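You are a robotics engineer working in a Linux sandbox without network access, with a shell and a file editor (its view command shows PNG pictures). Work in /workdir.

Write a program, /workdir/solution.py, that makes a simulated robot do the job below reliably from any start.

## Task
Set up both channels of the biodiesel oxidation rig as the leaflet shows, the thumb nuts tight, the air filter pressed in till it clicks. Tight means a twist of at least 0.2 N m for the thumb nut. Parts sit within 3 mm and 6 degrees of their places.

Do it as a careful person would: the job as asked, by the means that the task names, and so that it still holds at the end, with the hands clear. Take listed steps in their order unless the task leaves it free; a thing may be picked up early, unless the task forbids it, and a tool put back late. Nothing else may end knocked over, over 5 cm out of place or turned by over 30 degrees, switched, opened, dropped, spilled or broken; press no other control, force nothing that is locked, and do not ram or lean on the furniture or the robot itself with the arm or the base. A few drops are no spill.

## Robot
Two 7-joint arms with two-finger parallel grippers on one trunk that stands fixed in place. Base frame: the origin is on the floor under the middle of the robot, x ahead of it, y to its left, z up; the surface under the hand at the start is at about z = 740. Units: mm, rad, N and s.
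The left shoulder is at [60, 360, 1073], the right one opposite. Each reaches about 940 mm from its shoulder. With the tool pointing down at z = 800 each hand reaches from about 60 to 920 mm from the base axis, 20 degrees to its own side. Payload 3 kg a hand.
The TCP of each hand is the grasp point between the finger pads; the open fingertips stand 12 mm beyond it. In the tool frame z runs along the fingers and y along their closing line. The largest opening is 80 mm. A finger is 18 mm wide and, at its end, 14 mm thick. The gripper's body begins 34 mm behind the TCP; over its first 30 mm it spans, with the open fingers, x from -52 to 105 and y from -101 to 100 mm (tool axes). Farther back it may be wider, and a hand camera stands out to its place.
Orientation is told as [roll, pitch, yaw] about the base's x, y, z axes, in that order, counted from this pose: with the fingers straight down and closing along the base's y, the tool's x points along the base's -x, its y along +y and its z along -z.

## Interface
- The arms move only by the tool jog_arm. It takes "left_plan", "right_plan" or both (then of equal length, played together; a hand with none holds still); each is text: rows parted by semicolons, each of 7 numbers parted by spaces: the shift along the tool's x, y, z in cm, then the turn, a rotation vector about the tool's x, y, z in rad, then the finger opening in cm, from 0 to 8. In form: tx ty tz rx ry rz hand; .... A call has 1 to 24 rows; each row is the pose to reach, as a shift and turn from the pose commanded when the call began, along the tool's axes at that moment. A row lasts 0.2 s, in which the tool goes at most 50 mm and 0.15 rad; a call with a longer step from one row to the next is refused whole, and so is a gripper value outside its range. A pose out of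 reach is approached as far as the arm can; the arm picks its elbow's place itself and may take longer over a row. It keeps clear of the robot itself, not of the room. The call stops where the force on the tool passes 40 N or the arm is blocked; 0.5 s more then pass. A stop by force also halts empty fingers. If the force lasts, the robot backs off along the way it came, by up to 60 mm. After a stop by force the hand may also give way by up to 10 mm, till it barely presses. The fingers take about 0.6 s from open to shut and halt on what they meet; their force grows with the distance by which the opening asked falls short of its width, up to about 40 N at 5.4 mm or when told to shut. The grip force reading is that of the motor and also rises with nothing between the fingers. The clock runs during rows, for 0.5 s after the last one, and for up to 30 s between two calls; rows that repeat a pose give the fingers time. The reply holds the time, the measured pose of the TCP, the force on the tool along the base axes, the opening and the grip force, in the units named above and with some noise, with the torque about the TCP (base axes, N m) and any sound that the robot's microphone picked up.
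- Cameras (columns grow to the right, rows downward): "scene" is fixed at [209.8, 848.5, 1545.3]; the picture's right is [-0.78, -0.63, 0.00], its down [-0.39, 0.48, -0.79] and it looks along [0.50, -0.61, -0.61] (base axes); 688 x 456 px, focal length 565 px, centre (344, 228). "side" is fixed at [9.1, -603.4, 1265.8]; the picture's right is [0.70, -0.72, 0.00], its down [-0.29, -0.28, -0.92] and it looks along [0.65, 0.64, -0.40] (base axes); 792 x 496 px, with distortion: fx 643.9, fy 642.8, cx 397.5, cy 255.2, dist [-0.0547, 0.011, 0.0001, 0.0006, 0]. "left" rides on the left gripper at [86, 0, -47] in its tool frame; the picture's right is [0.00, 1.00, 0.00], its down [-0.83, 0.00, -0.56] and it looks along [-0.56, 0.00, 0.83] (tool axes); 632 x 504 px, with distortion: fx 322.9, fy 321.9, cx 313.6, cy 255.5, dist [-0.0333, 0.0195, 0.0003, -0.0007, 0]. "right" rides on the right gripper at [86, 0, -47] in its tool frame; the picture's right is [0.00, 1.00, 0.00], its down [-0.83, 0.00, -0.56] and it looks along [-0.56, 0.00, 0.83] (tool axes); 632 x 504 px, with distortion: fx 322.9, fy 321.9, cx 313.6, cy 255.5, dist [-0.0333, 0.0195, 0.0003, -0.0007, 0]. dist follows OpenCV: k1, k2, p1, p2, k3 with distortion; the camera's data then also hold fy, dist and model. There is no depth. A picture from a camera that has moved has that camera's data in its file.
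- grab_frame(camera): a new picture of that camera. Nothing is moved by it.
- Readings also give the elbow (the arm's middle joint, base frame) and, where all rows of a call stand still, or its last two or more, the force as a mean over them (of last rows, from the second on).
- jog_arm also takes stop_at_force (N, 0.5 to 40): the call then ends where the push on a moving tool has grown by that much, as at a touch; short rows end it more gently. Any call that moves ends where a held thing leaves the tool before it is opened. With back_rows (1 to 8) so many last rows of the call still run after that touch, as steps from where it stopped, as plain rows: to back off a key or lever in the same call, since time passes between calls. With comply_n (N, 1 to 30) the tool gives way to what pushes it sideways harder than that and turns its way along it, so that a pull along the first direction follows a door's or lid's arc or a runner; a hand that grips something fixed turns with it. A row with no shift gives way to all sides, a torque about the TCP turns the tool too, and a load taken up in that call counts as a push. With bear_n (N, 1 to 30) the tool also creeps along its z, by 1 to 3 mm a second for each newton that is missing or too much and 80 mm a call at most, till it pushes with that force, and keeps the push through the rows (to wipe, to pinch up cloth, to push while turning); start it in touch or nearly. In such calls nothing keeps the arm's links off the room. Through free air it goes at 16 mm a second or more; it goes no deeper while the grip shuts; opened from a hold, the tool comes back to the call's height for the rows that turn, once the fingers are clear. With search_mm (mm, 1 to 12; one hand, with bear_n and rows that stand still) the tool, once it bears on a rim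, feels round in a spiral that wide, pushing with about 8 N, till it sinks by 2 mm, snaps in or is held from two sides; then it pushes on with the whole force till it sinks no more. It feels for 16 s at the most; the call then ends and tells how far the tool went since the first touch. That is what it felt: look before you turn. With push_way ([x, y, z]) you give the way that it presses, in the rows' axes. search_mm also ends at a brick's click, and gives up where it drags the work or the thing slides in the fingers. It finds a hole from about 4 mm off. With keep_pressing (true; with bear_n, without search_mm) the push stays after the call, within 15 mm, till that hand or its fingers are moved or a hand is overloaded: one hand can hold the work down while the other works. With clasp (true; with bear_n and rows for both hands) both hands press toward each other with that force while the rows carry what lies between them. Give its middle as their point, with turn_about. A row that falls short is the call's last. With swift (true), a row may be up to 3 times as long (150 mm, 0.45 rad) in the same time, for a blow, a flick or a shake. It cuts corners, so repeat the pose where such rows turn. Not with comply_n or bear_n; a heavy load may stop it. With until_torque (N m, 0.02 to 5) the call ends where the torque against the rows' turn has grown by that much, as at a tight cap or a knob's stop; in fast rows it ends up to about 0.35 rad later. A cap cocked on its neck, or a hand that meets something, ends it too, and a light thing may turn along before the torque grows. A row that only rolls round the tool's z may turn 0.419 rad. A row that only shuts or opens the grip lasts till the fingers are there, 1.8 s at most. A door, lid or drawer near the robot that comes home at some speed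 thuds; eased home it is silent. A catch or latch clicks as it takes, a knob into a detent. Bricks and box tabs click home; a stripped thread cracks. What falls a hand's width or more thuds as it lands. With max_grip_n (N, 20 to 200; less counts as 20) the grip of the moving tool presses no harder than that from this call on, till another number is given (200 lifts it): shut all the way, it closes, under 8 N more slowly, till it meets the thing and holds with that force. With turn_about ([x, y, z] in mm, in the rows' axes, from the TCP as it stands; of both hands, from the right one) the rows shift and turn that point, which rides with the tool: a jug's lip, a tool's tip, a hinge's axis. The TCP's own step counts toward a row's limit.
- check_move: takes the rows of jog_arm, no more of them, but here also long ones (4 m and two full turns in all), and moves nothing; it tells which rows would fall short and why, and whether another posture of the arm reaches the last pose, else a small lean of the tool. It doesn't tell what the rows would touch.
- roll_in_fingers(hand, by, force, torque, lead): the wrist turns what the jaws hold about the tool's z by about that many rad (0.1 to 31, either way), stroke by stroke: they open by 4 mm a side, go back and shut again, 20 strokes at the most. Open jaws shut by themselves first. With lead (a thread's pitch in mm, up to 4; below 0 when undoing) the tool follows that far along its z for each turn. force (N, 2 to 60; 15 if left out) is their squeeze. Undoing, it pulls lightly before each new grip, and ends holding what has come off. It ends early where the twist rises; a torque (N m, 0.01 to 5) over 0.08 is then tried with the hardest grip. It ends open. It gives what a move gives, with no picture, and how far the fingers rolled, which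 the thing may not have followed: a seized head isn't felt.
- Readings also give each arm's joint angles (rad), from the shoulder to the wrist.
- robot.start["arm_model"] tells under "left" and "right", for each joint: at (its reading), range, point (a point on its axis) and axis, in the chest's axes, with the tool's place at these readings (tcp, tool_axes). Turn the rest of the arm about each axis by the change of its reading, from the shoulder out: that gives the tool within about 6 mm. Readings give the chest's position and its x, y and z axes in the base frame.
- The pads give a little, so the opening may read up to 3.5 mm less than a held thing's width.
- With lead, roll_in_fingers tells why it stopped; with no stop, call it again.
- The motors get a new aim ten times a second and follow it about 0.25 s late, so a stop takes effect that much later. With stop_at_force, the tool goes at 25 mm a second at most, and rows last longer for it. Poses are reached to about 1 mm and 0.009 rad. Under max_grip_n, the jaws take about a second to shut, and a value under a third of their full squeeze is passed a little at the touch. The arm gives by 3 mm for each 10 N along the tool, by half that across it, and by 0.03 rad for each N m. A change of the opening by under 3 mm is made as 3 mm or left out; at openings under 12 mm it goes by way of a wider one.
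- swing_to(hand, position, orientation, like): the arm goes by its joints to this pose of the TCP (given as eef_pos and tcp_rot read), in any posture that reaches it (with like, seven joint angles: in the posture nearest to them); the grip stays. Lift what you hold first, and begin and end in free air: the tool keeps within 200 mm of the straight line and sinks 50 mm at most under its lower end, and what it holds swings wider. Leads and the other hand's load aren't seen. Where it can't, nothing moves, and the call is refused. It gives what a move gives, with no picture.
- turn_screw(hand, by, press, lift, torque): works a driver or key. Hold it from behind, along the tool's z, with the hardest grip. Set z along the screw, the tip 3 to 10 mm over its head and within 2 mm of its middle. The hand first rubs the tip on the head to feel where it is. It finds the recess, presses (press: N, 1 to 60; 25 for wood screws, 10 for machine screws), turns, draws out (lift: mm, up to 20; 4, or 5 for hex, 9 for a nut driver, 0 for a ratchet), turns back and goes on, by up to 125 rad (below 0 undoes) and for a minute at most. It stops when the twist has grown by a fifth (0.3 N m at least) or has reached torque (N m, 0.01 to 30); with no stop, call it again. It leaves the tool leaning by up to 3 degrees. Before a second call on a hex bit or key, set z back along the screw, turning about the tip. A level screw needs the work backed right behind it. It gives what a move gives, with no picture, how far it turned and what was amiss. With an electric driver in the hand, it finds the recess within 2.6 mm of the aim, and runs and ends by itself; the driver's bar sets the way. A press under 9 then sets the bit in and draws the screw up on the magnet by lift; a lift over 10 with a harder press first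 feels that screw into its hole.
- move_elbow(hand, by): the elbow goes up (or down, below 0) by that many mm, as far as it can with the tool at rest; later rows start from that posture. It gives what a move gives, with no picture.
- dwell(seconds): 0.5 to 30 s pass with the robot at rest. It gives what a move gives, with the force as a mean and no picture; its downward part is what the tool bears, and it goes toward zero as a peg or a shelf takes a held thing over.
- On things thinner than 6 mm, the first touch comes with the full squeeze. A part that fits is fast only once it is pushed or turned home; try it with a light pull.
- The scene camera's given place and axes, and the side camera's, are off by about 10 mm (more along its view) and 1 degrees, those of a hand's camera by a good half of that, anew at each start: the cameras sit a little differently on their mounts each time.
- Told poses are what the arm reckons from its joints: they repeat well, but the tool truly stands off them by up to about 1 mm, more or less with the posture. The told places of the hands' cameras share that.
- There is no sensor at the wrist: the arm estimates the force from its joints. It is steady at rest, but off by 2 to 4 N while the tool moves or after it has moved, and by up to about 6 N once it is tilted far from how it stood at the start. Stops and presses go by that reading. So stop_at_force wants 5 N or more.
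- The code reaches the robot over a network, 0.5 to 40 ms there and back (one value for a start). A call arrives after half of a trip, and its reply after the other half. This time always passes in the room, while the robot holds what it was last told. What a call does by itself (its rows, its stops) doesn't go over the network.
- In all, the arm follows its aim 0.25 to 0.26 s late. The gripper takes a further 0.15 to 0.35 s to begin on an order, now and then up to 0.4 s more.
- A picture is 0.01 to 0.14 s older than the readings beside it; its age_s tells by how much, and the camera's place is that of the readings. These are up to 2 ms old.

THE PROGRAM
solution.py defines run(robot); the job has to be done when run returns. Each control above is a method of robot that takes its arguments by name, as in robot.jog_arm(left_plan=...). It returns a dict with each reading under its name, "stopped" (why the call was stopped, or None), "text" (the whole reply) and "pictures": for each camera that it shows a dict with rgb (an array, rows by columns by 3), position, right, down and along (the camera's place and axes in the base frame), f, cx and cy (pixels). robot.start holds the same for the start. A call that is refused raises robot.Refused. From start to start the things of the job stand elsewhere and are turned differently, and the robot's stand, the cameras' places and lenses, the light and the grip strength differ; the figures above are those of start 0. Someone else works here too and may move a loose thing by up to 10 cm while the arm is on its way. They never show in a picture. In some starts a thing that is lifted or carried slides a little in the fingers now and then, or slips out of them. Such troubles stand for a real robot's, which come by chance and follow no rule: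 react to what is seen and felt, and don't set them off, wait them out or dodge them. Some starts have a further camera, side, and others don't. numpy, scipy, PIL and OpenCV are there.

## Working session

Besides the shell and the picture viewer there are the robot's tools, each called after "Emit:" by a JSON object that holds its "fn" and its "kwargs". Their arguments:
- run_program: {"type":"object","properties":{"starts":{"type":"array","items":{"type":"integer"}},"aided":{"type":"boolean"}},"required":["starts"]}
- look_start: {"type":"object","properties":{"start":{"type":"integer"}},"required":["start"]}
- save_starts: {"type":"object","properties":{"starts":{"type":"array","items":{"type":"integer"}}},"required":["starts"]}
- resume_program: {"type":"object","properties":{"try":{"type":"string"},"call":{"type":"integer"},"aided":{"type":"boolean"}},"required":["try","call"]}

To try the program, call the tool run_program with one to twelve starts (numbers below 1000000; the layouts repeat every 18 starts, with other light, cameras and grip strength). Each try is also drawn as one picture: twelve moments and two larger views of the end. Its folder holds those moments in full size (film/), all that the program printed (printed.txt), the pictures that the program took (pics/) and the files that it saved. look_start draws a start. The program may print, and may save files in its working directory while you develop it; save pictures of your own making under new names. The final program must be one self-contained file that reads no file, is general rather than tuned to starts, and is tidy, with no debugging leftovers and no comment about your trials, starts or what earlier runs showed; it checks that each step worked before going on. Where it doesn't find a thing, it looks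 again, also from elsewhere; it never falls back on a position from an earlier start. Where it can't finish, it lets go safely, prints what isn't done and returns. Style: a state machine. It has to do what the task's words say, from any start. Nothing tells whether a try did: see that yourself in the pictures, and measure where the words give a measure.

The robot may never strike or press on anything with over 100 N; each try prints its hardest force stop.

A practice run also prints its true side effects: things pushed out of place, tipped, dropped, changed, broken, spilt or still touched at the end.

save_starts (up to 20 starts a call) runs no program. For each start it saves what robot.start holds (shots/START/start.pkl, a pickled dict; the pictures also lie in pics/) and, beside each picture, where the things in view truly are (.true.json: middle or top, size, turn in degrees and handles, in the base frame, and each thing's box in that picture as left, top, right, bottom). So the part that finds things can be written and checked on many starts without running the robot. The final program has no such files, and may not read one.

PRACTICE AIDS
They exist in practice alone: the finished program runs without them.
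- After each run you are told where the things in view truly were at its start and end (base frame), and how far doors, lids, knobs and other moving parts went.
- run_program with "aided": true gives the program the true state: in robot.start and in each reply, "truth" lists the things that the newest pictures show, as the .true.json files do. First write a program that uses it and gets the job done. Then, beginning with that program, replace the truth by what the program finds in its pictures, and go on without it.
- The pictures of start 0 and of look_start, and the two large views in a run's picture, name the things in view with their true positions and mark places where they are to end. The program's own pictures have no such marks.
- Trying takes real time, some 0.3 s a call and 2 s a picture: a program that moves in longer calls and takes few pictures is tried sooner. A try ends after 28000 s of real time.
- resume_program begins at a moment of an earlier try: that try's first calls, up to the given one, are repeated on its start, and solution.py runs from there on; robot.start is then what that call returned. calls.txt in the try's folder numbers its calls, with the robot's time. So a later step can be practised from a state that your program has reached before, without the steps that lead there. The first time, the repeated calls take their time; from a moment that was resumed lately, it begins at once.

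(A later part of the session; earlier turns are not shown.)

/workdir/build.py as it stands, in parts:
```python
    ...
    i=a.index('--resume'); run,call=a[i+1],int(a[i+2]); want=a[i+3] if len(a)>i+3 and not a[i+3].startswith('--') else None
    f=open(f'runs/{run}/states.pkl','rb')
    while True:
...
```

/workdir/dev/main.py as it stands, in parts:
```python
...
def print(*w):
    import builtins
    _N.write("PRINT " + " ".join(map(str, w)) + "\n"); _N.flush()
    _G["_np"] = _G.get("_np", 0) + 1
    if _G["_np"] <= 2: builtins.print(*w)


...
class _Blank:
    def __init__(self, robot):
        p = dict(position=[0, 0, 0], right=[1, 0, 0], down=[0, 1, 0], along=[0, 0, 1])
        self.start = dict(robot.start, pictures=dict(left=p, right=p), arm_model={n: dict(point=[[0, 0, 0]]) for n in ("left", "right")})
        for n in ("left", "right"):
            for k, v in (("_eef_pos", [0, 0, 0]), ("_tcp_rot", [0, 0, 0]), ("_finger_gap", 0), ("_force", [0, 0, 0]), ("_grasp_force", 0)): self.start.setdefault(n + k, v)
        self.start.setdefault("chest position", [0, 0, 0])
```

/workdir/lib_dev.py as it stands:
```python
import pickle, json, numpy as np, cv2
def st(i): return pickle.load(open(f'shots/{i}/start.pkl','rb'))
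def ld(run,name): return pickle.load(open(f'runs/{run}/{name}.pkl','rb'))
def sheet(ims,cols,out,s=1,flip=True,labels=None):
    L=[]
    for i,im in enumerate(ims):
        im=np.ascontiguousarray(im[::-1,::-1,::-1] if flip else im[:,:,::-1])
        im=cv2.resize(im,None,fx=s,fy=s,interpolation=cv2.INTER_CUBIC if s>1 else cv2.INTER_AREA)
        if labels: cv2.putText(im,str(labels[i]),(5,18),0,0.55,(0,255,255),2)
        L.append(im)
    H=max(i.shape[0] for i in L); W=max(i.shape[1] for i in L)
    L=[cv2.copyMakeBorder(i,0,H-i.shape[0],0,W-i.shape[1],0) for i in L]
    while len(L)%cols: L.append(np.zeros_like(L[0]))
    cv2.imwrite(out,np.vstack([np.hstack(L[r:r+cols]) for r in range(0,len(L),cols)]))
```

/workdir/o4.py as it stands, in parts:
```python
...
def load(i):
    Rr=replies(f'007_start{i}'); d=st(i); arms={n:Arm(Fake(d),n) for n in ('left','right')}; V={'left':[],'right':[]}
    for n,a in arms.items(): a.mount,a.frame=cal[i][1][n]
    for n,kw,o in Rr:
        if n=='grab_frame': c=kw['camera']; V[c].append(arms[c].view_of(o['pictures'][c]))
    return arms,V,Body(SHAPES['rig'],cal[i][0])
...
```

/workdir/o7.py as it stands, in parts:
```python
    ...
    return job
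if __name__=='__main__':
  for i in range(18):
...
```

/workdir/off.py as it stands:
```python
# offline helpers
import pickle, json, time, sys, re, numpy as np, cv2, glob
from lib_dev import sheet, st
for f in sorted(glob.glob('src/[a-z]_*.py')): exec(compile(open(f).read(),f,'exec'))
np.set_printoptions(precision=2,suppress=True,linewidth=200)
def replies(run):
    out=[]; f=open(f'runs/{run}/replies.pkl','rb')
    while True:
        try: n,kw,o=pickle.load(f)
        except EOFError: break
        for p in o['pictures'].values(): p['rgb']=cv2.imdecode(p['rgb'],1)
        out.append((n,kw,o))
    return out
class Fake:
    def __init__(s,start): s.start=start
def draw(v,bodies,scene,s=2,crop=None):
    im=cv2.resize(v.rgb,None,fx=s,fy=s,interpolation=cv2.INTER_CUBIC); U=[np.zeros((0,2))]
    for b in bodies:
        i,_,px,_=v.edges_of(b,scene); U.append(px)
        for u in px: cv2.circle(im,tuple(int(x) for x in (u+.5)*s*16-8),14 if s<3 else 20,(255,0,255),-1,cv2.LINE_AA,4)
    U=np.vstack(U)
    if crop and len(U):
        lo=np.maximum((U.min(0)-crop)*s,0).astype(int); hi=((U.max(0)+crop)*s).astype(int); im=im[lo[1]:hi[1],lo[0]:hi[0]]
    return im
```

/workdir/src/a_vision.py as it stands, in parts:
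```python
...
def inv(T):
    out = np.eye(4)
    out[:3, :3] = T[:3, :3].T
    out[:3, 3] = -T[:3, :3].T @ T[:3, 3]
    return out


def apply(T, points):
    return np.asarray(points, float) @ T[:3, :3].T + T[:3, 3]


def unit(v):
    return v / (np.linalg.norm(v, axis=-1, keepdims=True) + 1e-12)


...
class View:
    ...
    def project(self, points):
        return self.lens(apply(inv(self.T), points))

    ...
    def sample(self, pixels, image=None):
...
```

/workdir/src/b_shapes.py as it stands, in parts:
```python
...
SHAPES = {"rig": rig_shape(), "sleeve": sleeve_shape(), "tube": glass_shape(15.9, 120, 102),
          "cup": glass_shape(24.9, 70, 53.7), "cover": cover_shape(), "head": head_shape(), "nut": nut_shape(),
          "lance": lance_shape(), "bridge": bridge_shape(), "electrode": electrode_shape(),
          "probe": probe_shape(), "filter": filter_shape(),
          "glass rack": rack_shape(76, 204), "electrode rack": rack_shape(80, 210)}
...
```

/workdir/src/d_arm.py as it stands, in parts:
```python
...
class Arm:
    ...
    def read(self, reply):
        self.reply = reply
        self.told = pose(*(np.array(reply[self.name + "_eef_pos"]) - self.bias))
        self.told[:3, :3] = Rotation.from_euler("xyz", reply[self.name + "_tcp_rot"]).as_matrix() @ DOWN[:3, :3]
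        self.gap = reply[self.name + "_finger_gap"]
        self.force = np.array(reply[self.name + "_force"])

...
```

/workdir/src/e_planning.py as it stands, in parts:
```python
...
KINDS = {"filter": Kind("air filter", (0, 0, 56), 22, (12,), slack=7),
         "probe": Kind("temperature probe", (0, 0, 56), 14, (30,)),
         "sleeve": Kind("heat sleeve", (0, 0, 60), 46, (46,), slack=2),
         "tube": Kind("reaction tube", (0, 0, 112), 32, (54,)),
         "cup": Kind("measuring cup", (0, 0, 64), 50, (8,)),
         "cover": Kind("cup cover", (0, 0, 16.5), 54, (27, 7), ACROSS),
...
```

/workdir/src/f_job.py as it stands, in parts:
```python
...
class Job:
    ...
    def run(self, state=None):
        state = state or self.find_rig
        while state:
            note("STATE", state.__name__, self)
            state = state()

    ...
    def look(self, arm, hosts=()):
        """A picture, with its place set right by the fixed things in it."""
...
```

```bash
cd /workdir && cat > show.py <<'E'
# show.py out cols scale crop run:call ...   (pictures are turned upright)
import sys,glob,cv2,numpy as np
from lib_dev import sheet
out,cols,s,crop=sys.argv[1],int(sys.argv[2]),float(sys.argv[3]),sys.argv[4]
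ims=[];L=[]
for a in sys.argv[5:]:
    r,cs=a.split(':'); r=r if '_' in r else r.replace('.','_start')
    for c in cs.split(','):
        f=glob.glob(f'runs/{r}/pics/{int(c):03d}_*.png')[0]; im=cv2.imread(f)[:,:,::-1]
        if crop!='-':
            x0,y0,x1,y1=map(int,crop.split(',')); im=im[y0:y1,x0:x1]
        ims.append(im); L.append(a.split(':')[0]+':'+c)
sheet(ims,cols,out,s,flip=False,labels=L)
E
python3 show.py v/a.png 3 2 170,90,460,420 009.5:32,34,46 009.6:59,61,64
```

```text
Traceback (most recent call last):
  File "/workdir/show.py", line 9, in <module>
    f=glob.glob(f'runs/{r}/pics/{int(c):03d}_*.png')[0]; im=cv2.imread(f)[:,:,::-1]
      ~~~~~~~~~~~~~~~~~~~~~~~~~~~~~~~~~~~~~~~~~~~~~~^^^
IndexError: list index out of range
```

View /workdir/v/a.png

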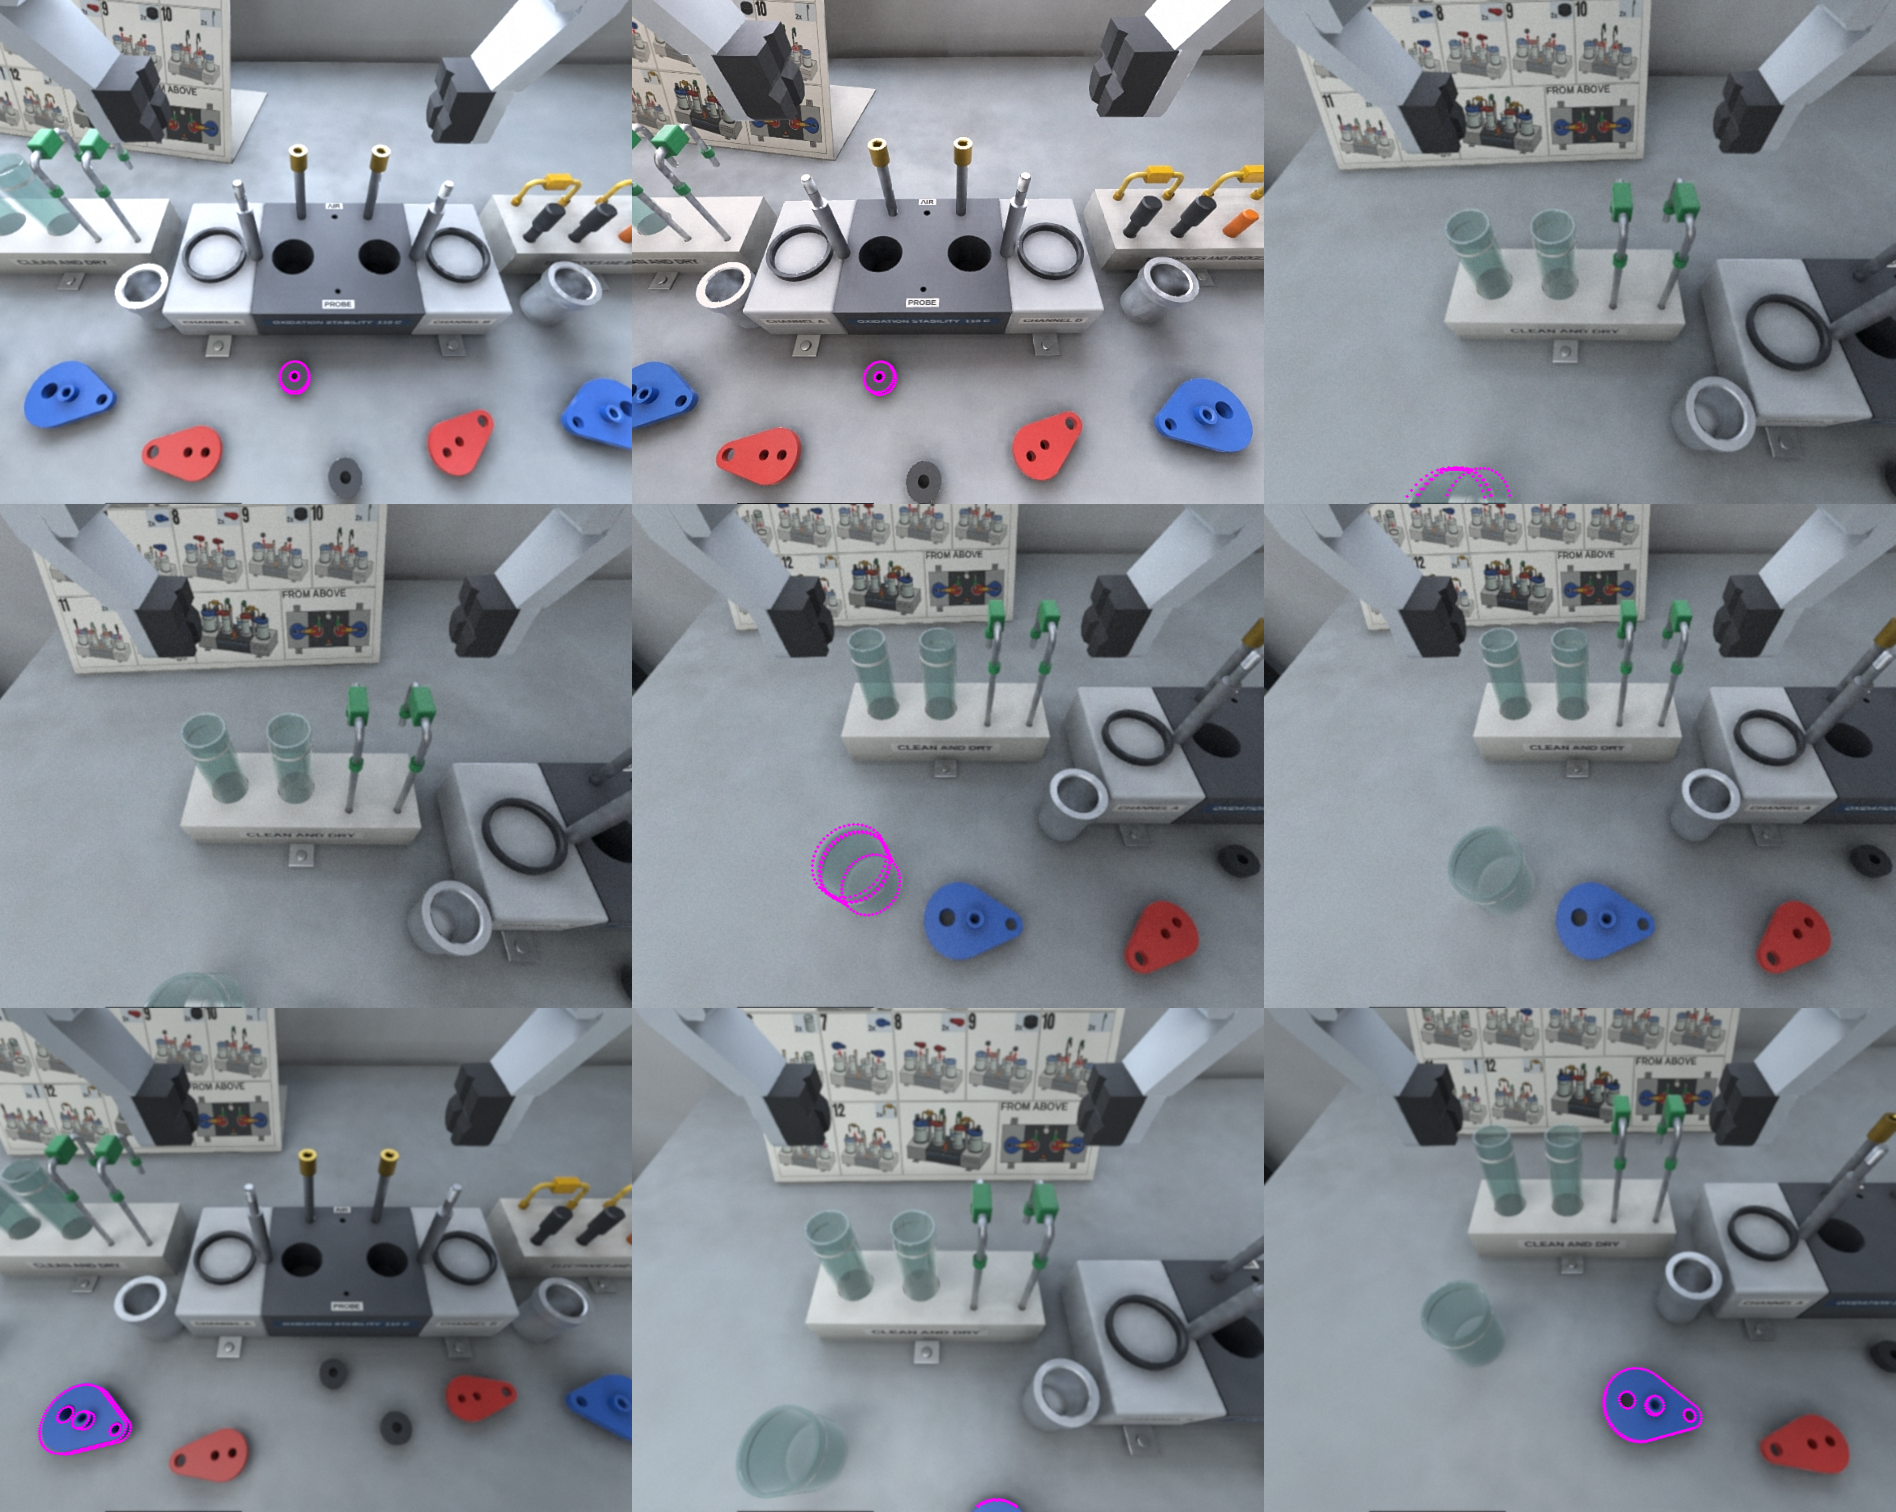

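```bash
cd /workdir && ls runs/009_start6/pics | grep png | tr '\n' ' '; ls runs/009_start5/pics | grep png | tr '\n' ' '; sed -n 28,36p runs/009_start5/calls.txt | cut -c1-150
```

```text
000_left.png 000_right.png 000_scene.png 000_side.png 004_left.png 006_left.png 009_left.png 011_left.png 014_left.png 016_left.png 020_right.png 023_right.png 025_right.png 028_right.png 030_right.png 032_right.png 035_right.png 039_right.png 042_right.png 049_right.png 054_right.png 056_right.png 059_right.png 065_right.png 067_right.png 072_right.png 075_right.png 078_right.png 000_left.png 000_right.png 000_scene.png 000_side.png 004_left.png 006_left.png 009_left.png 011_left.png 014_left.png 016_left.png 020_right.png 023_right.png 025_right.png 028_right.png 030_right.png 032_right.png 035_right.png 039_right.png 042_right.png 049_right.png 054_right.png 056_right.png 059_right.png 065_right.png 069_left.png 074_left.png 078_left.png 084_left.png 088_left.png 28 45.0 s grab_frame
29 46.0 s jog_arm
30 47.5 s jog_arm
31 49.1 s jog_arm
32 49.1 s grab_frame
33 50.7 s jog_arm
34 50.7 s grab_frame
35 51.8 s jog_arm
36 54.5 s jog_arm
```

```bash
cd /workdir && head -24 runs/009_start5/calls.txt | cut -c1-150 | tr '\n' ';'; echo; grep '^#' runs/009_start5/log.txt | head -20 | cut -c1-40 | tr '\n' ';'
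```

```text
1 3.4 s jog_arm;2 5.8 s jog_arm;3 5.8 s grab_frame;4 8.9 s jog_arm;5 8.9 s grab_frame;6 12.1 s jog_arm;7 12.1 s grab_frame;8 15.8 s jog_arm;9 15.8 s grab_frame;10 17.6 s jog_arm;11 17.6 s grab_frame;12 19.2 s jog_arm;13 19.2 s grab_frame;14 23.7 s jog_arm;15 26.8 s jog_arm;16 26.8 s grab_frame;17 30.1 s jog_arm;18 30.1 s grab_frame;19 33.2 s jog_arm;20 33.2 s grab_frame;21 37.1 s jog_arm;22 37.1 s grab_frame;23 39.1 s jog_arm;24 39.2 s grab_frame;
#1 jog_arm {'right_plan': '5 rows .. 12.;#2 jog_arm {'left_plan': '9 rows .. -19.;#3 grab_frame {'camera': 'left'};#4 jog_arm {'left_plan': '12 rows .. -3.;#5 grab_frame {'camera': 'left'};#6 jog_arm {'left_plan': '12 rows .. -11;#7 grab_frame {'camera': 'left'};#8 jog_arm {'left_plan': '15 rows .. -8.;#9 grab_frame {'camera': 'left'};#10 jog_arm {'left_plan': '5 rows .. 0.0;#11 grab_frame {'camera': 'left'};#12 jog_arm {'left_plan': '4 rows .. -1.;#13 grab_frame {'camera': 'left'};#14 jog_arm {'left_plan': '5 rows .. 15.;#15 jog_arm {'right_plan': '12 rows .. -;#16 grab_frame {'camera': 'right'};#17 jog_arm {'right_plan': '12 rows .. -;#18 grab_frame {'camera': 'right'};#19 jog_arm {'right_plan': '12 rows .. -;#20 grab_frame {'camera': 'right'};
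```

```bash
cd /workdir && cat > show.py <<'E'
# show.py out cols scale crop run.start:call,call ...
import sys,re,pickle,cv2,numpy as np
from lib_dev import sheet
def reps(r):
    out=[]; f=open(f'runs/{r}/replies.pkl','rb')
    while True:
        try: out.append(pickle.load(f))
        except EOFError: break
    n0=int(re.search(r'#(\d+)',open(f'runs/{r}/log.txt').read())[1])-1
    return {n0+i:o for i,o in enumerate(out)}
if __name__=='__main__':
  out,cols,s,crop=sys.argv[1],int(sys.argv[2]),float(sys.argv[3]),sys.argv[4]
  ims=[];L=[]
  for a in sys.argv[5:]:
    r,cs=a.split(':'); R=reps(r.replace('.','_start'))
    for c in cs.split(','):
        im=cv2.imdecode(list(R[int(c)][2]['pictures'].values())[0]['rgb'],1)
        if crop!='-':
            x0,y0,x1,y1=map(int,crop.split(',')); im=im[y0:y1,x0:x1]
        ims.append(im); L.append(r+':'+c)
  sheet(ims,cols,out,s,flip=False,labels=L)
E
python3 show.py v/a.png 3 1.7 170,90,460,400 009.5:32,34,46 009.6:59,61,64
```

```text
(no output)
```

View /workdir/v/a.png

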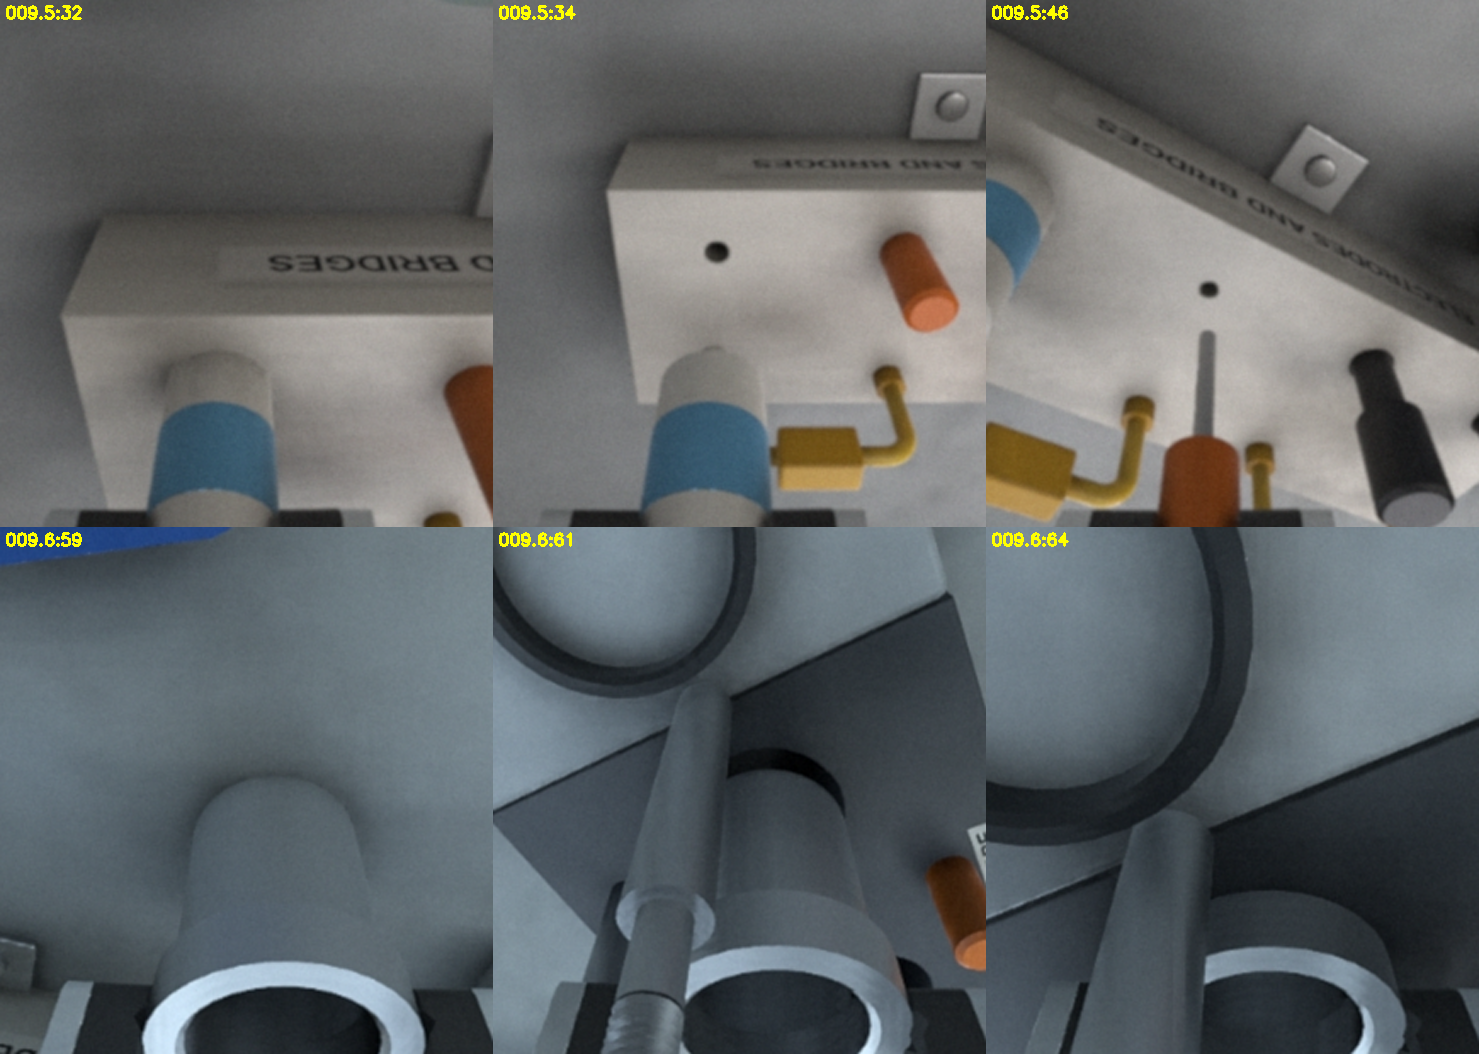

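```bash
cd /workdir && cat > rp.py <<'E'
# offline replay helpers
from off import *
import io
from show import reps
_G=globals()
class Replay:
    Refused=Exception
    def __init__(s,R,n): s.R,s.n=R,n
    def __getattr__(s,name):
        def call(**kw):
            s.n+=1
            while s.R[s.n][0]!=name: s.n+=1
            return s.reply(s.n)
        return call
    def reply(s,n):
        o=dict(s.R[n][2]); o['pictures']={c:dict(p,rgb=cv2.imdecode(p['rgb'],1)) for c,p in o['pictures'].items()}; return o
def states(run):
    out=[]; f=open(f'runs/{run}/states.pkl','rb')
    while True:
        try: out.append(pickle.load(f))
        except EOFError: return out
_cache={}
def load(run,call,state=None):
    """the job as it was at the last state entry at or before this call"""
    run=run.replace('.','_start')
    if run not in _cache: _cache[run]=(reps(run),states(run))
    R,S=_cache[run]
    n,name,blob=[s for s in S if s[0]<=call and state in (None,s[1])][-1]
    rob=Replay(R,n)
    class U(pickle.Unpickler):
        def persistent_load(s,p): return {"robot": lambda: rob, "class": lambda: _G[p[1]], "shape": lambda: SHAPES[p[1]], "kind": lambda: KINDS[p[1]], "none": lambda: None}[p[0]]()
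    job=U(io.BytesIO(blob)).load(); job.state_name=name
    return job
def view_at(run,call):
    job=load(run,call-1); rob=job.robot; o=rob.reply(call); name=list(o['pictures'])[0]
    arm=job.arms[1 if name=='left' else -1]
    arm.gap=next(rob.R[k][2][name+'_finger_gap'] for k in range(call,-1,-1) if name+'_finger_gap' in rob.R[k][2])
    rob.n=call-1
    return job,arm,job.look(arm)
def note(*w):
    if VERB and w[0]!='STATE': print(*["%.2f"%x if isinstance(x,float) else x for x in w])
VERB=False
E
cat > m1.py <<'E'
from rp import *
for run in ('009.5','009.6','009.8','009.13'):
  for call in (34,46):
    job,arm,v=view_at(run,call); p=job.part
    out=[]
    for r in ((3,) if call==34 else (2,)):
      zs=np.arange(-14,8,0.25); 
      # near-side tip point of the shaft
      e=apply(inv(p.T),v.eye); d=unit(np.r_[e[:2],0])
      P=np.array([apply(p.T,d*r*0.9+(0,0,z)) for z in zs]); g=v.sample(v.project(P)).mean(1)
      print(run,call,' '.join('%.0f:%.0f'%(z,x) for z,x in list(zip(zs,g))[::4]))
job,arm,v=view_at('009.13',34); a=draw(v,[job.part],job.scene,5,20)
job,arm,v=view_at('009.13',46); b=draw(v,[job.part],job.scene,5,20)
sheet([a,b],2,'v/a.png',flip=False)
E
python3 m1.py
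```

```text
009.5 34 -14:148 -13:147 -12:146 -11:144 -10:143 -9:140 -8:138 -7:137 -6:133 -5:132 -4:132 -3:133 -2:133 -1:132 0:130 1:121 2:109 3:114 4:121 5:121 6:119 7:120
009.5 46 -14:179 -13:180 -12:179 -11:179 -10:178 -9:178 -8:180 -7:174 -6:140 -5:106 -4:97 -3:96 -2:95 -1:95 0:96 1:95 2:93 3:94 4:94 5:94 6:92 7:91
009.6 34 -14:166 -13:166 -12:166 -11:164 -10:163 -9:162 -8:160 -7:159 -6:158 -5:157 -4:156 -3:154 -2:153 -1:152 0:151 1:146 2:140 3:151 4:153 5:153 6:154 7:154
009.6 46 -14:172 -13:172 -12:172 -11:172 -10:173 -9:173 -8:172 -7:172 -6:164 -5:128 -4:99 -3:96 -2:96 -1:96 0:96 1:95 2:93 3:95 4:94 5:93 6:93 7:94
009.8 34 -14:158 -13:156 -12:153 -11:151 -10:148 -9:147 -8:145 -7:144 -6:142 -5:140 -4:138 -3:137 -2:136 -1:136 0:136 1:136 2:143 3:153 4:163 5:164 6:164 7:164
009.8 46 -14:153 -13:154 -12:155 -11:155 -10:157 -9:158 -8:159 -7:159 -6:155 -5:119 -4:90 -3:91 -2:91 -1:90 0:91 1:90 2:90 3:90 4:90 5:91 6:91 7:91
009.13 34 -14:150 -13:148 -12:147 -11:147 -10:146 -9:145 -8:145 -7:144 -6:143 -5:143 -4:141 -3:139 -2:139 -1:139 0:139 1:137 2:108 3:94 4:103 5:103 6:102 7:103
009.13 46 -14:175 -13:175 -12:176 -11:178 -10:178 -9:178 -8:177 -7:176 -6:177 -5:147 -4:95 -3:95 -2:94 -1:93 0:92 1:91 2:90 3:90 4:90 5:89 6:88 7:87
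```

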